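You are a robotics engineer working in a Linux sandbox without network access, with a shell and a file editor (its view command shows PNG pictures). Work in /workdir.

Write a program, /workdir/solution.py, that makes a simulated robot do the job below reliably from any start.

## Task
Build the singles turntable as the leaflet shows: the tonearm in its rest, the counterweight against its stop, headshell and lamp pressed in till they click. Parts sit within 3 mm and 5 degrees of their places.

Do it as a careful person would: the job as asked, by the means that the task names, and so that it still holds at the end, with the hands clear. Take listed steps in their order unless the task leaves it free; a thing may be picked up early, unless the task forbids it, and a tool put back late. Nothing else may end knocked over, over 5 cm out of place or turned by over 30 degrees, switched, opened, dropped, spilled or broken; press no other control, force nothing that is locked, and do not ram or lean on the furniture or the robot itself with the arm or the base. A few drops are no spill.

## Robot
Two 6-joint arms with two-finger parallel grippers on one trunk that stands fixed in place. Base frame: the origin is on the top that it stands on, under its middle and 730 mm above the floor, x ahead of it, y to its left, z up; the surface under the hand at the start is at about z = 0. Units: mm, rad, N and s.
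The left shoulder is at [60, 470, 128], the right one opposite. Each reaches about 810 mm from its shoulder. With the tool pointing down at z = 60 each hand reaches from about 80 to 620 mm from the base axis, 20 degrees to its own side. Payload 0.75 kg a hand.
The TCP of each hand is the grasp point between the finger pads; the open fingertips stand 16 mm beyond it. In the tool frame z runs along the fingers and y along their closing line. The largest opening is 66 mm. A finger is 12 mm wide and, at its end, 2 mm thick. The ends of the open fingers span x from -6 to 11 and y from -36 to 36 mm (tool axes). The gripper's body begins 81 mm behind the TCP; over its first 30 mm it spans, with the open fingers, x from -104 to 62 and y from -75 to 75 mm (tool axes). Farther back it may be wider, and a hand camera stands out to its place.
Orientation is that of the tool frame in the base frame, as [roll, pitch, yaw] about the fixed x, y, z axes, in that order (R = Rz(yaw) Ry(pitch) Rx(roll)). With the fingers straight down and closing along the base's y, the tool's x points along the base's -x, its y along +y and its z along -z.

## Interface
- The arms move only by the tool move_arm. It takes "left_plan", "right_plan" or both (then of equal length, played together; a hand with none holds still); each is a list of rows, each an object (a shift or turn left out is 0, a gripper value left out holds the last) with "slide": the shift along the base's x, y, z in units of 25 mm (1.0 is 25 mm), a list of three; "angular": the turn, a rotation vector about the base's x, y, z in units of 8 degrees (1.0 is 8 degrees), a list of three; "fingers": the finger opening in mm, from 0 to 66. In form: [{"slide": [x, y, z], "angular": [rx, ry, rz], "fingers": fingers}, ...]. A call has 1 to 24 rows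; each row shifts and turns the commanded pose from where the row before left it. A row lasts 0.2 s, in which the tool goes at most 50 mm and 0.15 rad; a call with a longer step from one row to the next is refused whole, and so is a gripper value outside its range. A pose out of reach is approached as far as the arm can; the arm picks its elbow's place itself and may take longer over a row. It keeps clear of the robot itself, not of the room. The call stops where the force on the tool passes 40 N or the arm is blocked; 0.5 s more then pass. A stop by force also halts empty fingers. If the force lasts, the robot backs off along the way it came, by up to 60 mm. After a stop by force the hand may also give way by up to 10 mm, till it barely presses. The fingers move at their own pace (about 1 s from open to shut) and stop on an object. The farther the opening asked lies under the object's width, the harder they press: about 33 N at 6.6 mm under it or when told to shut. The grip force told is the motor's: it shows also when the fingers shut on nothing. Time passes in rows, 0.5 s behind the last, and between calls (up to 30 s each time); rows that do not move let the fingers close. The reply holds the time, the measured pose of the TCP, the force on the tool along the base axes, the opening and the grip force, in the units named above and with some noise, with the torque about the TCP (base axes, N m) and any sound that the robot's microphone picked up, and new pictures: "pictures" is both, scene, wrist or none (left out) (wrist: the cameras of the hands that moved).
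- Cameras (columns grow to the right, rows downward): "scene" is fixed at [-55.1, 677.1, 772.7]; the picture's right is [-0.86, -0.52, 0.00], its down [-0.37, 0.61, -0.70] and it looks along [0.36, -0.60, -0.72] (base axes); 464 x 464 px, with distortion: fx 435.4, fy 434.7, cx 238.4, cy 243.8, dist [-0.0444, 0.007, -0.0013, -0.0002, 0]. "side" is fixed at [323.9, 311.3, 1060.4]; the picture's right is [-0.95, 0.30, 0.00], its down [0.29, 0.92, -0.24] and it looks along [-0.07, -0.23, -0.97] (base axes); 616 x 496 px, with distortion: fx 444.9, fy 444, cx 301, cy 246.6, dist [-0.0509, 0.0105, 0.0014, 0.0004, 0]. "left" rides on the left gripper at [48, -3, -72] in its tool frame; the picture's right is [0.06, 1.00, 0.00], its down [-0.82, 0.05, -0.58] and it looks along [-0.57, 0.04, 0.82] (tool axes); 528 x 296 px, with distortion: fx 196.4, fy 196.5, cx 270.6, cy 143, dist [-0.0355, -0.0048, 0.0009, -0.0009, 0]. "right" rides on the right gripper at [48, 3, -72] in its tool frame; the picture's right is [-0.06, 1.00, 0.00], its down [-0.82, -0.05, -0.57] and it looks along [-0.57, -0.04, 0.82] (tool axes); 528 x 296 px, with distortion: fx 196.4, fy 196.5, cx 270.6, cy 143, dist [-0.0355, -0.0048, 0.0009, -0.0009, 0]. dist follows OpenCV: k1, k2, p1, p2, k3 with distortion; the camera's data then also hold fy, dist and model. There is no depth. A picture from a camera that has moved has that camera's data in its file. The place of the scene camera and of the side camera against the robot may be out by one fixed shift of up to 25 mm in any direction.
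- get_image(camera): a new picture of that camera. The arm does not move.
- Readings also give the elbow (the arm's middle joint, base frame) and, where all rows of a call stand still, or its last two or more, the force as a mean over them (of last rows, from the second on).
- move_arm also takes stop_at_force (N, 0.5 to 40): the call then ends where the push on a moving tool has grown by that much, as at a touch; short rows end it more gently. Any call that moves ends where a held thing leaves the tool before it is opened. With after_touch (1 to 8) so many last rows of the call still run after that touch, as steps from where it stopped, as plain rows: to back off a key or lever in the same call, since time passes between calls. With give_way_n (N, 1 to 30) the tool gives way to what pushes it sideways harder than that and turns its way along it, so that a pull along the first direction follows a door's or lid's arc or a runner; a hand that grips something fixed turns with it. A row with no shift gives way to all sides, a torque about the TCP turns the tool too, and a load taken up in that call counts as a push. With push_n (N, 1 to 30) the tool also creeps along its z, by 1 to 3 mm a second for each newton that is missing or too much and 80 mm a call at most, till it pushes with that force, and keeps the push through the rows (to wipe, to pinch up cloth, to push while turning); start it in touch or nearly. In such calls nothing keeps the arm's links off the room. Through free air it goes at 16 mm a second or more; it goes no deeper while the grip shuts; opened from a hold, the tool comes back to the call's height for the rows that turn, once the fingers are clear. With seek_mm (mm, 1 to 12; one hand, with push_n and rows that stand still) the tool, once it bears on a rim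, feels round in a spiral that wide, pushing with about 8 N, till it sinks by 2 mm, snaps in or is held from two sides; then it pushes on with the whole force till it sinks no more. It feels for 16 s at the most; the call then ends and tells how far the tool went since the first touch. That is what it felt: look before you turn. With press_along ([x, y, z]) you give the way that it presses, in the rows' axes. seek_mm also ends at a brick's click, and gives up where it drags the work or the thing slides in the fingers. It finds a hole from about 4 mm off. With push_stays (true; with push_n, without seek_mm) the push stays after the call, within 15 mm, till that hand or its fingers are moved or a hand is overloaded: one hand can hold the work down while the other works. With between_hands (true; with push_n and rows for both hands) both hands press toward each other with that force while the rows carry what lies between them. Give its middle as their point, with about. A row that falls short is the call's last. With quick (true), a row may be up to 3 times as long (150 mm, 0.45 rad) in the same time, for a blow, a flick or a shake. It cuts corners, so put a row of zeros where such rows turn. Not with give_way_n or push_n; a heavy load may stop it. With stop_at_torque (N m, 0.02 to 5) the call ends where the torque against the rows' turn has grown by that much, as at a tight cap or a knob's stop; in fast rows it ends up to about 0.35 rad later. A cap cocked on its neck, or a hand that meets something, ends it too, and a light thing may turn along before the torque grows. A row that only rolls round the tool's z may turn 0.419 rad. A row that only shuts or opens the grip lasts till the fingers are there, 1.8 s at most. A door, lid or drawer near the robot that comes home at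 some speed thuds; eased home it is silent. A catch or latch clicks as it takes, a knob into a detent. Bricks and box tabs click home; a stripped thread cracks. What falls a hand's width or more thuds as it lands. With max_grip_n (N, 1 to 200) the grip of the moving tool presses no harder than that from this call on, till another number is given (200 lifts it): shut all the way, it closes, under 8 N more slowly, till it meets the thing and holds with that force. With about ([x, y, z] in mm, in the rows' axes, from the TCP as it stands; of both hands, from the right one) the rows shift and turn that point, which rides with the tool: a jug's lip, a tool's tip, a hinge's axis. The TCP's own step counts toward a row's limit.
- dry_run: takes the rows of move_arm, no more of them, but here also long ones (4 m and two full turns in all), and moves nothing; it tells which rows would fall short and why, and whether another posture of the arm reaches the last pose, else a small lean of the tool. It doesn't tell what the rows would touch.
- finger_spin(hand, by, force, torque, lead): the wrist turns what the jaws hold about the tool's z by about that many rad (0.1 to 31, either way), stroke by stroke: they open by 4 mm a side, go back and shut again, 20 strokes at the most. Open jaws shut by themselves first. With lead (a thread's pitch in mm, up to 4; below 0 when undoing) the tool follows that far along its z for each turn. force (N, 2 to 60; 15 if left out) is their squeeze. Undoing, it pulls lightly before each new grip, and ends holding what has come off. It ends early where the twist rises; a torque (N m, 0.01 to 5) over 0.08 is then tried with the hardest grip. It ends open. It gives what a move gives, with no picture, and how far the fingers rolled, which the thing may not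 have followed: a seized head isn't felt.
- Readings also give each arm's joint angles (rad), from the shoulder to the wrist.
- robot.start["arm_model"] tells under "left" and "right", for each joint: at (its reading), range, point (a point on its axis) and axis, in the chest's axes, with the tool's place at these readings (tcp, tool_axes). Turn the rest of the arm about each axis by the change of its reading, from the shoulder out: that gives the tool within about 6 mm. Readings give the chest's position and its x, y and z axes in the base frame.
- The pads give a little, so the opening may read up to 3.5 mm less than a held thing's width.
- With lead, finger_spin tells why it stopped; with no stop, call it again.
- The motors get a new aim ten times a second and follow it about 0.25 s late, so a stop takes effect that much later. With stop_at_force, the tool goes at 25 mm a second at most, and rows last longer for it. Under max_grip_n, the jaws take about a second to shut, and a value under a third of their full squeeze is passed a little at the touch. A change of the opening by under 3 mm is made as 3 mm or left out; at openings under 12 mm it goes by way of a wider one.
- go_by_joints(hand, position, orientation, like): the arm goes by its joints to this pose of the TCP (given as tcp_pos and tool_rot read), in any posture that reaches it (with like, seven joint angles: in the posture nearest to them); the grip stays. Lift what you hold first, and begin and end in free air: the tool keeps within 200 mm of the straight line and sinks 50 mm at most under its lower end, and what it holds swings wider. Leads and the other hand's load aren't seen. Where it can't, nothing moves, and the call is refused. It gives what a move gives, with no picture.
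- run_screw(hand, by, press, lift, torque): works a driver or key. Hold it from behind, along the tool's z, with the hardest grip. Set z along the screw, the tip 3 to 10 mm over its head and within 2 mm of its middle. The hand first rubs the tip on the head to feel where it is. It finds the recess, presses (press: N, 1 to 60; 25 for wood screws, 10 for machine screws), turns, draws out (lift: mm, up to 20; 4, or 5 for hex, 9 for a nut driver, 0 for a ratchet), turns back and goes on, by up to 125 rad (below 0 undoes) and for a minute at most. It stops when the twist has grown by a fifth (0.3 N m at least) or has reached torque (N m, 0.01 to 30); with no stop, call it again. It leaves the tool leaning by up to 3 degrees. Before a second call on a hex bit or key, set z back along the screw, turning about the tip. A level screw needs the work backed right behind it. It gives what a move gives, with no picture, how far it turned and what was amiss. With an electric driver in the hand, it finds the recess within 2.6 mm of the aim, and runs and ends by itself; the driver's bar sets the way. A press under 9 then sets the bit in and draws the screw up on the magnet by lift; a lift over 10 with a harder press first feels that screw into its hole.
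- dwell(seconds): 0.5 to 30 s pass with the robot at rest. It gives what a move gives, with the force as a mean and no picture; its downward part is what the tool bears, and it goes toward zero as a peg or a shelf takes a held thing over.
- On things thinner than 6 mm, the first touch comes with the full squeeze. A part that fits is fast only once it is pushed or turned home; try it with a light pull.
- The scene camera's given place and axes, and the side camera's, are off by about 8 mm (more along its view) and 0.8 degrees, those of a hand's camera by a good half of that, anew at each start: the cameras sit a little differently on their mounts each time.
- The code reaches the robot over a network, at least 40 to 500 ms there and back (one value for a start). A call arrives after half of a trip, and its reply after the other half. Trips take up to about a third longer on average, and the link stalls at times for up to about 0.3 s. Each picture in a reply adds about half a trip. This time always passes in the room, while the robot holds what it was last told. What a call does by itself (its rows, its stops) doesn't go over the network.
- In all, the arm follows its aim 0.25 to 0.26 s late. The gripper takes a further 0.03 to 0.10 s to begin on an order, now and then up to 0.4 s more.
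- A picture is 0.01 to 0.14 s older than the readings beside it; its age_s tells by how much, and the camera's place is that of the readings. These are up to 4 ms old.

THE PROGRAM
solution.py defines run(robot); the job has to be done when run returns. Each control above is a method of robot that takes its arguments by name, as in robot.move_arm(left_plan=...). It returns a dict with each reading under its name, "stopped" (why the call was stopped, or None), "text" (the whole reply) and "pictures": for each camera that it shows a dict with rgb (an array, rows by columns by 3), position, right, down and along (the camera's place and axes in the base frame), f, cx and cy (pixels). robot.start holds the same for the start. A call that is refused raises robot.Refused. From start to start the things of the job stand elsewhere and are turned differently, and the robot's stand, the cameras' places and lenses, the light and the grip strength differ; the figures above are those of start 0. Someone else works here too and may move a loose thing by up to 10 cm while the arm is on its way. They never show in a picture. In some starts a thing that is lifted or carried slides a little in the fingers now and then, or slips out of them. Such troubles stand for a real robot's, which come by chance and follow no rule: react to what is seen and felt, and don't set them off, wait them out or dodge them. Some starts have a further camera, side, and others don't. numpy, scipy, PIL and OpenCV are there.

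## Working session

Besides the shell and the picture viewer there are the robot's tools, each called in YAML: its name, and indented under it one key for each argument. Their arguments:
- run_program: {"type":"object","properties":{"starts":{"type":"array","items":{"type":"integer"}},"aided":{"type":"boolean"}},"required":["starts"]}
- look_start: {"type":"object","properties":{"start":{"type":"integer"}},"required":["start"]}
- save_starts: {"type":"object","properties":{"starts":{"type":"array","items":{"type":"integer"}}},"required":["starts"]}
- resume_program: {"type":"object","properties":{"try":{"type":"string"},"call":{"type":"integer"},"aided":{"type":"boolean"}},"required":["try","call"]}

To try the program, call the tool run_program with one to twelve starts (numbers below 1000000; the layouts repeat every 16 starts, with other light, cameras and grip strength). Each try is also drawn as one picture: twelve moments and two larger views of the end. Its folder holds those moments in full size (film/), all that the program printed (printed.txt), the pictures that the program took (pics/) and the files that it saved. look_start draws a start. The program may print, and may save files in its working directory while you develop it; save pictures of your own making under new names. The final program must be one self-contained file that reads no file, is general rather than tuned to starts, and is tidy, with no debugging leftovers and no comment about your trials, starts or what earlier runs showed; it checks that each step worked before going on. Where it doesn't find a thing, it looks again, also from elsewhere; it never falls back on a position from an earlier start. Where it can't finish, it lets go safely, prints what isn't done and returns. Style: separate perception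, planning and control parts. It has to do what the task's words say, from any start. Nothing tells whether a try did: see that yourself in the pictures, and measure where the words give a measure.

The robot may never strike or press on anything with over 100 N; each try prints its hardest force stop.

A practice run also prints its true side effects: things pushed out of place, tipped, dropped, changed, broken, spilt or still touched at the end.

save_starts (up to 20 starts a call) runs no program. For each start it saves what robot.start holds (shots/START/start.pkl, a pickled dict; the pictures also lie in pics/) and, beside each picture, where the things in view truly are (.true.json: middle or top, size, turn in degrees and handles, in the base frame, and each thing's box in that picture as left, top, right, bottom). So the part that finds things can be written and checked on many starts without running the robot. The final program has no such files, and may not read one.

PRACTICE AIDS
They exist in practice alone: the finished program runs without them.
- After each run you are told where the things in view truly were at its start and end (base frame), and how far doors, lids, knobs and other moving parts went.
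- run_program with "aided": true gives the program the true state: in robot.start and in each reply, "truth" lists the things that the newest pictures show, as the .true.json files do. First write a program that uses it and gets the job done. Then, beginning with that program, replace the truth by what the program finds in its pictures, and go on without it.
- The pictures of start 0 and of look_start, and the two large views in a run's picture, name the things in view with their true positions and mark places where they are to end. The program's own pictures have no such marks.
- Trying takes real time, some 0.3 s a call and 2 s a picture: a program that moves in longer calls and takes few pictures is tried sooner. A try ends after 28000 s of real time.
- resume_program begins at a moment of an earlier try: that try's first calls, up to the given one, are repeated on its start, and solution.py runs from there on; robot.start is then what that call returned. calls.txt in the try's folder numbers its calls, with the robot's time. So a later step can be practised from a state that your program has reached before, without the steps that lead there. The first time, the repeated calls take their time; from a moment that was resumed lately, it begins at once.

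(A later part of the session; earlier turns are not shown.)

```bash
cd /workdir && ls -la . src dev runs && cat src/00_head.py src/10_geometry.py
```

```text
.:
total 56
drwxr-xr-x  8 agent agent  4096 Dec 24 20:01 .
drwxr-xr-x 22 root  root   4096 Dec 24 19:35 ..
drwxr-xr-x  2 agent agent  4096 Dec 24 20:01 dev
drwxr-xr-x  2 agent agent  4096 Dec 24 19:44 pics
drwxr-xr-x 21 agent agent  4096 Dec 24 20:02 runs
drwxr-xr-x 18 agent agent  4096 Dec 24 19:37 shots
-rw-r--r--  1 agent agent 15770 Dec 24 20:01 solution.py
drwxr-xr-x  2 agent agent  4096 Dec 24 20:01 src
drwxr-xr-x  3 agent agent  4096 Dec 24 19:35 start0
-rw-r--r--  1 agent agent   404 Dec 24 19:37 tab.py

dev:
total 176004
drwxr-xr-x 2 agent agent      4096 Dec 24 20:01 .
drwxr-xr-x 8 agent agent      4096 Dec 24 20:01 ..
-rw-r--r-- 1 agent agent 180138952 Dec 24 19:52 b.pkl
-rw-r--r-- 1 agent agent      5288 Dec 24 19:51 ba.py
-rw-r--r-- 1 agent agent      1652 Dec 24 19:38 base.py
-rw-r--r-- 1 agent agent       374 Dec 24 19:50 core.py
-rw-r--r-- 1 agent agent      1691 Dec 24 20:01 ctl0.py
-rw-r--r-- 1 agent agent      1987 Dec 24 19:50 fing.py
-rw-r--r-- 1 agent agent       581 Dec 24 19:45 fric.py
-rw-r--r-- 1 agent agent      1552 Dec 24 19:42 kin0.py
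-rw-r--r-- 1 agent agent       522 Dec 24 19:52 m1.pkl
-rw-r--r-- 1 agent agent       705 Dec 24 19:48 model0.py
-rw-r--r-- 1 agent agent       729 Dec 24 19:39 mont.py
-rw-r--r-- 1 agent agent       849 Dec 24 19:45 ortho.py
-rw-r--r-- 1 agent agent      4263 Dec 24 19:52 pmodel.py
-rw-r--r-- 1 agent agent       549 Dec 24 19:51 t1.py
-rw-r--r-- 1 agent agent       994 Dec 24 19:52 t2.py
-rw-r--r-- 1 agent agent      1380 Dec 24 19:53 t3.py
-rw-r--r-- 1 agent agent       812 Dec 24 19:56 t4.py

runs:
total 84
drwxr-xr-x 21 agent agent 4096 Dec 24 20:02 .
drwxr-xr-x  8 agent agent 4096 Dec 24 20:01 ..
drwxr-xr-x  3 agent agent 4096 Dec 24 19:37 002_start1
drwxr-xr-x  4 agent agent 4096 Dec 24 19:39 003_start0
drwxr-xr-x  4 agent agent 4096 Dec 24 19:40 004_start1
drwxr-xr-x  4 agent agent 4096 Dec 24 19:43 005_start1
drwxr-xr-x  4 agent agent 4096 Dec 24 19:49 006_start1
drwxr-xr-x  4 agent agent 4096 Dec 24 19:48 006_start2
drwxr-xr-x  4 agent agent 4096 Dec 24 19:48 006_start3
drwxr-xr-x  4 agent agent 4096 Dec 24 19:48 006_start4
drwxr-xr-x  4 agent agent 4096 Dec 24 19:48 006_start5
drwxr-xr-x  4 agent agent 4096 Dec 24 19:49 006_start6
drwxr-xr-x  4 agent agent 4096 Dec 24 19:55 007_start1
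drwxr-xr-x  4 agent agent 4096 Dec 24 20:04 008_start10
drwxr-xr-x  4 agent agent 4096 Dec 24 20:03 008_start14
drwxr-xr-x  4 agent agent 4096 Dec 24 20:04 008_start15
drwxr-xr-x  4 agent agent 4096 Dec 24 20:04 008_start2
drwxr-xr-x  4 agent agent 4096 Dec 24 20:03 008_start3
drwxr-xr-x  4 agent agent 4096 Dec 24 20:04 008_start4
drwxr-xr-x  4 agent agent 4096 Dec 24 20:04 008_start7
drwxr-xr-x  4 agent agent 4096 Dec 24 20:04 008_start9

src:
total 40
drwxr-xr-x 2 agent agent  4096 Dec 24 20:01 .
drwxr-xr-x 8 agent agent  4096 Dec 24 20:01 ..
-rw-r--r-- 1 agent agent   477 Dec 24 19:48 00_head.py
-rw-r--r-- 1 agent agent  8563 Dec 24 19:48 10_geometry.py
-rw-r--r-- 1 agent agent  3282 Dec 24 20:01 15_linkage.py
-rw-r--r-- 1 agent agent 10586 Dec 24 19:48 30_camera.py
"""Assemble the singles turntable with two arms and their hand cameras.

The file has five parts: geometry, the models of the things, perception, planning and control,
followed by the job itself. Lengths are in mm, forces in N, angles in rad unless a name says otherwise.
"""
import itertools
import re
from dataclasses import dataclass

import cv2
import numpy as np
from scipy import ndimage
from scipy.spatial import ConvexHull
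from scipy.spatial.transform import Rotation

# ======================================================================================
# Geometry
# ======================================================================================

X, Y, Z = np.eye(3)


def unit(v):
    v = np.asarray(v, float)
    return v / np.maximum(np.linalg.norm(v, axis=-1, keepdims=True), 1e-12)


def skew(v):
    return np.array([[0, -v[2], v[1]], [v[2], 0, -v[0]], [-v[1], v[0], 0]], float)


def rot(vector):
    """The rotation matrix of a rotation vector."""
    return cv2.Rodrigues(np.asarray(vector, float))[0]


def rotvec(matrix):
    return Rotation.from_matrix(matrix).as_rotvec()


def turn(axis, degrees):
    return rot(unit(axis) * np.radians(degrees))


def degrees_between(a, b):
    return float(np.degrees(np.arccos(np.clip(unit(a) @ unit(b), -1, 1))))


def swing(a, b):
    """The least rotation that takes direction a to direction b."""
    a, b = unit(a), unit(b)
    axis = np.cross(a, b)
    if np.linalg.norm(axis) < 1e-9:
        axis = np.cross(a, X if abs(a[0]) < 0.9 else Y)
    return turn(axis, degrees_between(a, b))


def bearing(v):
    """The compass direction of a vector, in degrees from x toward y."""
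    return float(np.degrees(np.arctan2(v[1], v[0])))


def heading(degrees):
    return turn(Z, degrees) @ X


class Pose:
    """A rigid placement: rotation R, then shift t."""

    def __init__(self, R=None, t=(0, 0, 0)):
        self.R = np.eye(3) if R is None else np.asarray(R, float)
        self.t = np.array(t, float)

    def __matmul__(self, other):
        return Pose(self.R @ other.R, self.R @ other.t + self.t)

    def __call__(self, points):
        return np.asarray(points, float) @ self.R.T + self.t

    @property
    def inv(self):
        return Pose(self.R.T, -self.R.T @ self.t)

    def moved(self, shift):
        return Pose(self.R, self.t + shift)

    def nudged(self, step):
        """Shifted by step[:3] and turned by step[3:] about its own origin, both in the outer axes."""
        return Pose(rot(step[3:]) @ self.R, self.t + step[:3])

    def step_to(self, other):
        return np.r_[other.t - self.t, rotvec(other.R @ self.R.T)]

    def toward(self, other, share):
        return self.nudged(self.step_to(other) * share)


class Cone:
    """A solid frustum from point a (radius ra) to point b (radius rb)."""

    def __init__(self, a, b, ra, rb, material, trust=1.0):
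        self.a = np.array(a, float)
        self.length = float(np.linalg.norm(np.subtract(b, a)))
        self.axes = swing(Z, np.subtract(b, a))
        self.ra, self.rb, self.material, self.trust = ra, rb, material, trust
        self.slope = (rb - ra) / self.length
        self.centre = (self.a + b) / 2
        self.reach = float(np.hypot(self.length / 2, max(ra, rb)))

    def at(self, keys):
        """Surface points for rows of (angle, share of the length, unused)."""
        radius = self.ra + (self.rb - self.ra) * keys[:, 1]
        local = np.c_[radius * np.cos(keys[:, 0]), radius * np.sin(keys[:, 0]), self.length * keys[:, 1]]
        return local @ self.axes.T + self.a

    def outline(self, eye, spacing):
        """Keys and tangents of points along both rims and the two silhouette lines."""
        eye = (eye - self.a) @ self.axes
        keys, tangents = [], []
        for end, radius in ((0, self.ra), (1, self.rb))[self.length < 0.3:]:
            angles = np.linspace(0, 2 * np.pi, max(8, int(2 * np.pi * radius / spacing)), endpoint=False)
            keys.append(np.c_[angles, np.full_like(angles, end), 0 * angles])
            tangents.append(np.c_[-np.sin(angles), np.cos(angles), 0 * angles])
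        cosine = (self.ra + self.slope * eye[2]) / max(np.hypot(eye[0], eye[1]), 1e-6)
        if abs(cosine) < 1 and self.length > 2:
            count = max(1, int(self.length / spacing))
            shares = (np.arange(count) + 0.5) / count
            for sign in (-1, 1):
                angle = np.arctan2(eye[1], eye[0]) + sign * np.arccos(cosine)
                keys.append(np.c_[np.full(count, angle), shares, 0 * shares])
                tangents.append(np.tile([self.slope * np.cos(angle), self.slope * np.sin(angle), 1], (count, 1)))
        return np.vstack(keys), unit(np.vstack(tangents)) @ self.axes.T

    def hit(self, eye, rays):
        """The distance along each ray to the solid (inf for a miss) and the normal there."""
        o, d = (eye - self.a) @ self.axes, rays @ self.axes
        r = self.ra + self.slope * o[2]
        a = d[:, 0] ** 2 + d[:, 1] ** 2 - (self.slope * d[:, 2]) ** 2
        b = o[0] * d[:, 0] + o[1] * d[:, 1] - r * self.slope * d[:, 2]
        with np.errstate(all="ignore"):
            side = (-b - np.sqrt(b * b - a * (o[0] ** 2 + o[1] ** 2 - r * r))) / a
            height = o[2] + side * d[:, 2]
            side = np.where((height >= 0) & (height <= self.length) & (side > 0), side, np.inf)
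            upper = o[2] > self.length / 2
            cap = (self.length * upper - o[2]) / d[:, 2]
            inside = np.hypot(o[0] + cap * d[:, 0], o[1] + cap * d[:, 1]) <= (self.rb if upper else self.ra)
            cap = np.where(inside & (cap > 0), cap, np.inf)
        distance = np.minimum(side, cap)
        p = o + d * np.where(np.isfinite(distance), distance, 0)[:, None]
        normal = unit(np.c_[p[:, :2], -self.slope * np.hypot(p[:, 0], p[:, 1])])
        normal[cap < side] = Z if upper else -Z
        return distance, normal @ self.axes.T

    def distance(self, points):
        """About how far the points lie outside the solid."""
        p = (points - self.a) @ self.axes
        along = np.abs(p[:, 2] - self.length / 2) - self.length / 2
        across = np.hypot(p[:, 0], p[:, 1]) - (self.ra + self.slope * np.clip(p[:, 2], 0, self.length))
        return np.hypot(np.maximum(along, 0), np.maximum(across, 0)) + np.minimum(np.maximum(along, across), 0)

    def lowest(self, up):
        """The least value of point . up over the solid."""
        along = up @ self.axes[:, 2]
        across = np.sqrt(max(0.0, 1 - along ** 2))
        return self.a @ up + min(-self.ra * across, self.length * along - self.rb * across)


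class Hull:
    """A convex solid given by its corners."""

    def __init__(self, corners, material, trust=1.0):
        self.corners, self.material, self.trust = np.array(corners, float), material, trust
        hull = ConvexHull(self.corners)
        self.planes = np.unique(np.round(hull.equations, 6), axis=0)
        self.edges = sorted({tuple(sorted(np.delete(face, k)))
                             for face, plane, others in zip(hull.simplices, hull.equations, hull.neighbors)
                             for k in range(3) if plane[:3] @ hull.equations[others[k], :3] < 0.97})
        self.centre = self.corners.mean(0)
        self.reach = float(np.linalg.norm(self.corners - self.centre, axis=1).max())

    def at(self, keys):
        """Edge points for rows of (corner, corner, share of the way)."""
        a, b = self.corners[keys[:, 0].astype(int)], self.corners[keys[:, 1].astype(int)]
        return a + (b - a) * keys[:, 2:]

    def outline(self, eye, spacing):
        keys, tangents = [], []
        for i, j in self.edges:
            edge = self.corners[j] - self.corners[i]
            count = max(1, int(np.linalg.norm(edge) / spacing))
            keys.append(np.c_[np.full(count, i), np.full(count, j), (np.arange(count) + 0.5) / count])
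            tangents.append(np.tile(unit(edge), (count, 1)))
        return np.vstack(keys), np.vstack(tangents)

    def hit(self, eye, rays):
        slant = rays @ self.planes[:, :3].T
        slant[slant == 0] = 1e-12
        crossing = -(self.planes[:, :3] @ eye + self.planes[:, 3]) / slant
        entries = np.where(slant < 0, crossing, -np.inf)
        enter, leave = entries.max(1), np.where(slant > 0, crossing, np.inf).min(1)
        return np.where((enter <= leave) & (enter > 0), enter, np.inf), self.planes[entries.argmax(1), :3]

    def distance(self, points):
        return (points @ self.planes[:, :3].T + self.planes[:, 3]).max(1)

    def lowest(self, up):
        return float((self.corners @ up).min())


def rod(axis, through, start, end, radius, material, trust=1.0, end_radius=None):
    """A cylinder (or frustum) along an axis through a point."""
    through = np.asarray(through, float)
    return Cone(through + axis * start, through + axis * end, radius,
                radius if end_radius is None else end_radius, material, trust)


def box(xs, ys, zs, material, trust=1.0):
    return Hull(list(itertools.product(xs, ys, zs)), material, trust)
```

```bash
cd /workdir && cat src/15_linkage.py src/30_camera.py
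```

```text
class Linkage:
    """The nominal kinematics of one arm. Its six angles follow the right arm's signs on both sides."""

    JOINTS = [0, 1, 3, 4, 5, 6]

    def __init__(self, model, chest):
        points, axes = np.array(model["point"]), np.array(model["axis"])
        side = np.sign(axes[0][2])
        self.signs = np.array([side, 1, 1, side, 1, side])
        self.base = chest @ Pose(t=points[1])
        upper = points[3] - points[1]
        self.lengths = [np.linalg.norm(v) for v in (upper, points[5] - points[3], model["tcp"] - points[5])]
        self.crank = np.arctan2(upper @ np.cross(axes[1], Z), upper[2]) - model["at"][1]
        self.limits = np.array(model["range"])[self.JOINTS]

    def angles(self, reading):
        return np.array(reading)[self.JOINTS] * self.signs

    def chain(self, q):
        """The point and the axis of each joint, and the tool's pose."""
        swivel = self.base.R @ rot(Z * q[0])
        fore = swivel @ rot(Y * (q[1] + q[2]))
        rolled = fore @ rot(Z * q[3])
        tool = rolled @ rot(Y * q[4]) @ rot(Z * q[5])
        shoulder = self.base.t
        elbow = shoulder + self.lengths[0] * (swivel @ rot(Y * (q[1] + self.crank)))[:, 2]
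        wrist = elbow + self.lengths[1] * fore[:, 2]
        points = np.array([shoulder, shoulder, elbow, wrist, wrist, wrist])
        axes = np.array([swivel[:, 2], swivel[:, 1], swivel[:, 1], fore[:, 2], rolled[:, 1], tool[:, 2]])
        return points, axes, Pose(tool, wrist + self.lengths[2] * tool[:, 2])

    def pose(self, q):
        return self.chain(q)[2]

    def jacobian(self, q):
        points, axes, tool = self.chain(q)
        return np.vstack([np.cross(axes, tool.t - points).T, axes.T])

    def solve(self, pose, like=None):
        """The angles that give a pose (nearest to like, else with the wrist bent down), or None out of reach."""
        upper, fore, hand = self.lengths
        pose = self.base.inv @ pose
        x, y, z = pose.t - hand * pose.R[:, 2]
        span = np.sqrt(x * x + y * y + z * z)
        cosine = (span ** 2 - upper ** 2 - fore ** 2) / (2 * upper * fore)
        if abs(cosine) >= 1:
            return None
        bend = np.arccos(cosine)
        lean = np.arctan2(np.hypot(x, y), z) - np.arctan2(fore * np.sin(bend), upper + fore * cosine)
        swivel = np.arctan2(y, x)
        w = (rot(Z * swivel) @ rot(Y * (lean + bend))).T @ pose.R
        q = np.array([swivel, lean - self.crank, bend + self.crank, np.arctan2(w[1, 2], w[0, 2]),
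                      np.arccos(np.clip(w[2, 2], -1, 1)), np.arctan2(w[2, 1], -w[2, 0])])
        if like is None:
            return q
        options = [q, q * [1, 1, 1, 1, -1, 1] + [0, 0, 0, np.pi, 0, np.pi]]
        options = [like + (option - like + np.pi) % (2 * np.pi) - np.pi for option in options]
        return min(options, key=lambda option: np.abs(option - like).sum())

    def room(self, q):
        """How far the posture keeps from the joints' limits and from a straight elbow or wrist."""
        if q is None:
            return -1.0
        points = self.chain(q)[0]
        return float(min((q - self.limits[:, 0]).min(), (self.limits[:, 1] - q).min(), q[4] - 0.15,
                         q[2] - self.crank - 0.2, (np.hypot(*(points[3] - points[0])[:2]) - 70) / 200))


# ======================================================================================
# Perception
# ======================================================================================

class Picture:
    """One camera picture with its lens; pixels are (column, row)."""

    def __init__(self, data):
        self.rgb = np.asarray(data["rgb"], np.float32)
        self.size = np.array(self.rgb.shape[1::-1])
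        self.focal = np.array([data["f"], data.get("fy", data["f"])], float)
        self.middle = np.array([data["cx"], data["cy"]], float)
        self.distortion = np.array(data.get("dist", np.zeros(5)), float)
        self.told = Pose(Rotation.from_matrix(np.c_[data["right"], data["down"], data["along"]]).as_matrix(),
                         data["position"])
        self.smooth = cv2.GaussianBlur(self.rgb, (0, 0), 0.6)
        self.cast = np.zeros(3)

    def _distort(self, p):
        k1, k2, p1, p2, k3 = self.distortion
        x, y = p[..., 0], p[..., 1]
        r2 = np.minimum(x * x + y * y, 3.2)
        gain = 1 + r2 * (k1 + r2 * (k2 + r2 * k3))
        return np.stack([x * gain + 2 * p1 * x * y + p2 * (r2 + 2 * x * x),
                         y * gain + p1 * (r2 + 2 * y * y) + 2 * p2 * x * y], -1)

    def project(self, points):
        """Pixels of points in the camera's frame."""
        return self._distort(points[..., :2] / np.maximum(points[..., 2:], 1.0)) * self.focal + self.middle

    def rays(self, pixels):
        """Unit rays in the camera's frame."""
        seen = (np.asarray(pixels, float) - self.middle) / self.focal
        p = seen.copy()
        for _ in range(8):
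            p += seen - self._distort(p)
        return unit(np.concatenate([p, np.ones_like(p[..., :1])], -1))

    def holds(self, pixels, margin=0):
        return np.all((pixels >= margin) & (pixels <= self.size - 1 - margin), -1)

    def sample(self, pixels):
        grid = np.asarray(pixels, np.float32).reshape(len(pixels), -1, 2)
        colours = cv2.remap(self.smooth, grid, None, cv2.INTER_CUBIC, borderMode=cv2.BORDER_REPLICATE)
        return colours.reshape(np.shape(pixels)[:-1] + (3,))

    def tones(self, colours):
        """Lightness, red against green and yellow against blue, on a log scale and free of the cast."""
        r, g, b = np.moveaxis(np.log(np.maximum(colours, 0) + 14), -1, 0)
        return np.stack([(r + g + b) / 3, r - g, (r + g) / 2 - b], -1) - self.cast


@dataclass
class Hits:
    distance: np.ndarray
    owner: np.ndarray       # the index of the thing that a ray meets, -1 for the table
    material: np.ndarray
    normal: np.ndarray


def cast(things, eye, rays):
    """Follow rays from the eye to the first of the things, given as (solids, pose), or to the table."""
    hits = Hits(np.where(rays[:, 2] < -0.02, -eye[2] / np.minimum(rays[:, 2], -0.02), 1e4), np.full(len(rays), -1),
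                np.full(len(rays), TABLE), np.tile(Z, (len(rays), 1)))
    for index, (solids, pose) in enumerate(things):
        origin, local = pose.inv(eye), rays @ pose.R
        for solid in solids:
            offset = solid.centre - origin
            clear = offset @ offset - solid.reach ** 2
            near = np.flatnonzero(local @ offset > np.sqrt(clear)) if clear > 0 else np.arange(len(rays))
            if len(near):
                distance, normal = solid.hit(origin, local[near])
                first = distance < hits.distance[near]
                near = near[first]
                hits.distance[near], hits.owner[near], hits.material[near] = distance[first], index, solid.material
                hits.normal[near] = normal[first] @ pose.R.T
    return hits


def likeness(tones, material):
    """The log likelihood of tones under a material (or an array of materials that fits their shape)."""
    miss = np.einsum("...ij,...j->...i", TONE_WHITENING[material], tones - TONE_MEAN[material])
    return TONE_PEAK[material] - 4 * np.log1p((miss ** 2).sum(-1) / 5)


def measure_cast(picture, things, camera):
    """Set the picture's exposure and colour cast from the large surfaces that it should show."""
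    pixels = np.mgrid[4:picture.size[0]:9, 4:picture.size[1]:9].reshape(2, -1).T
    hits = cast(things, camera.t, picture.rays(pixels) @ camera.R.T)
    plain = np.isin(hits.material, (TABLE, TEAL, MAT, WOOD)) & (hits.distance < 3 * camera.t[2] + 150)
    if plain.sum() > 30:
        picture.cast = np.zeros(3)
        miss = picture.tones(picture.sample(pixels[plain])) - TONE_MEAN[hits.material[plain]]
        estimate = np.median(miss, 0)
        for _ in range(5):
            weights = np.exp(-0.5 * (((miss - estimate) / (0.3, 0.08, 0.08)) ** 2).sum(1)) + 1e-9
            estimate = weights @ miss / weights.sum()
        picture.cast = np.clip(estimate, (-0.9, -0.25, -0.3), (0.9, 0.25, 0.3))


class Edges:
    """The visible edge points of some things, each with the edges in the picture that may belong to it."""

    CANDIDATES = 4

    def __init__(self, picture, things, camera, wanted, search, spacing=3.5):
        self.picture = picture
        self._collect(things, camera, wanted, spacing)
        if len(self.owner):
            self._keep_visible(things, camera)
        if len(self.owner):
            self._search(int(np.ceil(search)))

    def _select(self, keep):
        for name, value in vars(self).items():
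            if isinstance(value, np.ndarray):
                setattr(self, name, value[keep])

    def _collect(self, things, camera, wanted, spacing):
        picture, rows = self.picture, [np.zeros((0, 19))]
        for index in wanted:
            solids, pose = things[index]
            seen = camera.inv @ pose
            eye = seen.inv.t
            for number, solid in enumerate(solids):
                centre = seen(solid.centre)
                if solid.trust == 0 or unit(centre)[2] * np.linalg.norm(centre) + solid.reach < 0.45 * np.linalg.norm(centre):
                    continue
                distance = max(np.linalg.norm(centre) - 0.4 * solid.reach, 60)
                keys, tangents = solid.outline(eye, spacing * distance / picture.focal[0] * (1 + solid.reach / 120))
                local = solid.at(keys)
                points = seen(local)
                pixels = picture.project(points)
                along = picture.project(points + 0.05 * tangents @ seen.R.T) - pixels
                good = picture.holds(pixels, 4) & (points[:, 2] > 15)
                good &= np.linalg.norm(along, axis=1) * points[:, 2] > 0.01 * picture.focal[0]
                label = np.tile([index, number, solid.trust], (len(keys), 1))
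                rows.append(np.c_[label, keys, local, pose(local), points, pixels, unit(along)][good])
        rows = np.vstack(rows)
        self.owner, self.solid, self.trust = rows[:, 0].astype(int), rows[:, 1].astype(int), rows[:, 2]
        self.keys, self.local, self.world, self.seen = rows[:, 3:6], rows[:, 6:9], rows[:, 9:12], rows[:, 12:15]
        self.pixel, self.normal = rows[:, 15:17], rows[:, 17:19] @ [[0, 1], [-1, 0]]

    def _keep_visible(self, things, camera):
        depth = cast(things, camera.t, unit(self.world - camera.t)).distance
        self._select(depth > np.linalg.norm(self.seen, axis=1) - 0.6)
        if not len(self.owner):
            return
        offsets = np.array([-2.6, -0.6, 0.6, 2.6])
        beside = self.pixel[:, None] + offsets[:, None] * self.normal[:, None]
        hits = cast(things, camera.t, self.picture.rays(beside.reshape(-1, 2)) @ camera.R.T)
        material, depth = hits.material.reshape(-1, 4), hits.distance.reshape(-1, 4)
        normal = hits.normal.reshape(-1, 4, 3)
        self.sides = material[:, 1:3]
        contrast = self.sides[:, 0] != self.sides[:, 1]
        folded = (normal[:, 1] * normal[:, 2]).sum(1) < 0.8
        stepped = np.abs(depth[:, 1] - depth[:, 2]) > 0.1 * depth[:, 1]
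        narrow = (material[:, 0] != material[:, 1]) | (material[:, 2] != material[:, 3])
        self.trust = self.trust * np.where(contrast, 1, 0.3) * np.where(narrow, 0.3, 1)
        self._select((contrast | folded | stepped) & (material != UNKNOWN).all(1))

    def _search(self, search):
        """Find the strongest changes of colour along each point's normal that have the right colours on both sides."""
        offsets = np.arange(-search - 3, search + 3.1, 0.5)
        line = self.pixel[:, None] + offsets[:, None] * self.normal[:, None]
        along = (self.normal @ [[0, -1], [1, 0]])[:, None]
        colours = sum(self.picture.sample(line + k * along) for k in (-1, 0, 1)) / 3
        change = colours[:, 7:-5] - colours[:, 5:-7]
        lightness = change.mean(-1, keepdims=True)
        strength = np.sqrt(lightness[..., 0] ** 2 + 4 * ((change - lightness) ** 2).mean(-1))
        tones = self.picture.tones(colours)
        before, after = tones[:, 2:-10], tones[:, 10:-2]
        first, second = self.sides[:, :1], self.sides[:, 1:]
        fit = [likeness(side, material) for side in (before, after) for material in (first, second)]
        plausible = np.exp(0.25 * (np.minimum(fit[0] + 2, 0) + np.minimum(fit[3] + 2, 0)))
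        polarity = 1 / (1 + np.exp(np.clip(fit[1] + fit[2] - fit[0] - fit[3], -20, 20) / 2))
        score = strength ** 2 / (strength ** 2 + 7 ** 2) * plausible * np.minimum(1.4 * polarity, 1)
        left, middle, right = strength[:, :-2], strength[:, 1:-1], strength[:, 2:]
        peak = (middle > left) & (middle >= right) & self.picture.holds(line[:, 7:-7], 1)
        score = np.where(peak, score[:, 1:-1] * (middle / (strength.max(1, keepdims=True) + 1e-6)) ** 0.3, 0)
        place = offsets[7:-7] + 0.25 * (left - right) / np.minimum(left + right - 2 * middle, -1e-6)
        best = np.argsort(-score, 1)[:, :self.CANDIDATES]
        self.score = np.take_along_axis(score, best, 1)
        self.offset = np.where(self.score > 0, np.take_along_axis(place, best, 1), 0)

    def slopes(self, camera):
        """How far each point moves along its normal, in pixels, per mm that it moves in the world."""
        steps = self.picture.project(self.seen[:, None] + 0.01 * np.eye(3)) - self.pixel[:, None]
        return np.einsum("nij,nj->ni", steps, self.normal) @ camera.R.T / 0.01

    def assign(self, expected, blur):
        """Given how far each point is thought to be off: how far its edge lies, and how sure that match is."""
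        weights = self.score * np.exp(-0.5 * ((self.offset - expected[:, None]) / np.reshape(blur, (-1, 1))) ** 2)
        total = weights.sum(1)
        return (weights ** 2 * self.offset).sum(1) / ((weights ** 2).sum(1) + 1e-30), total / (total + 0.15)
```

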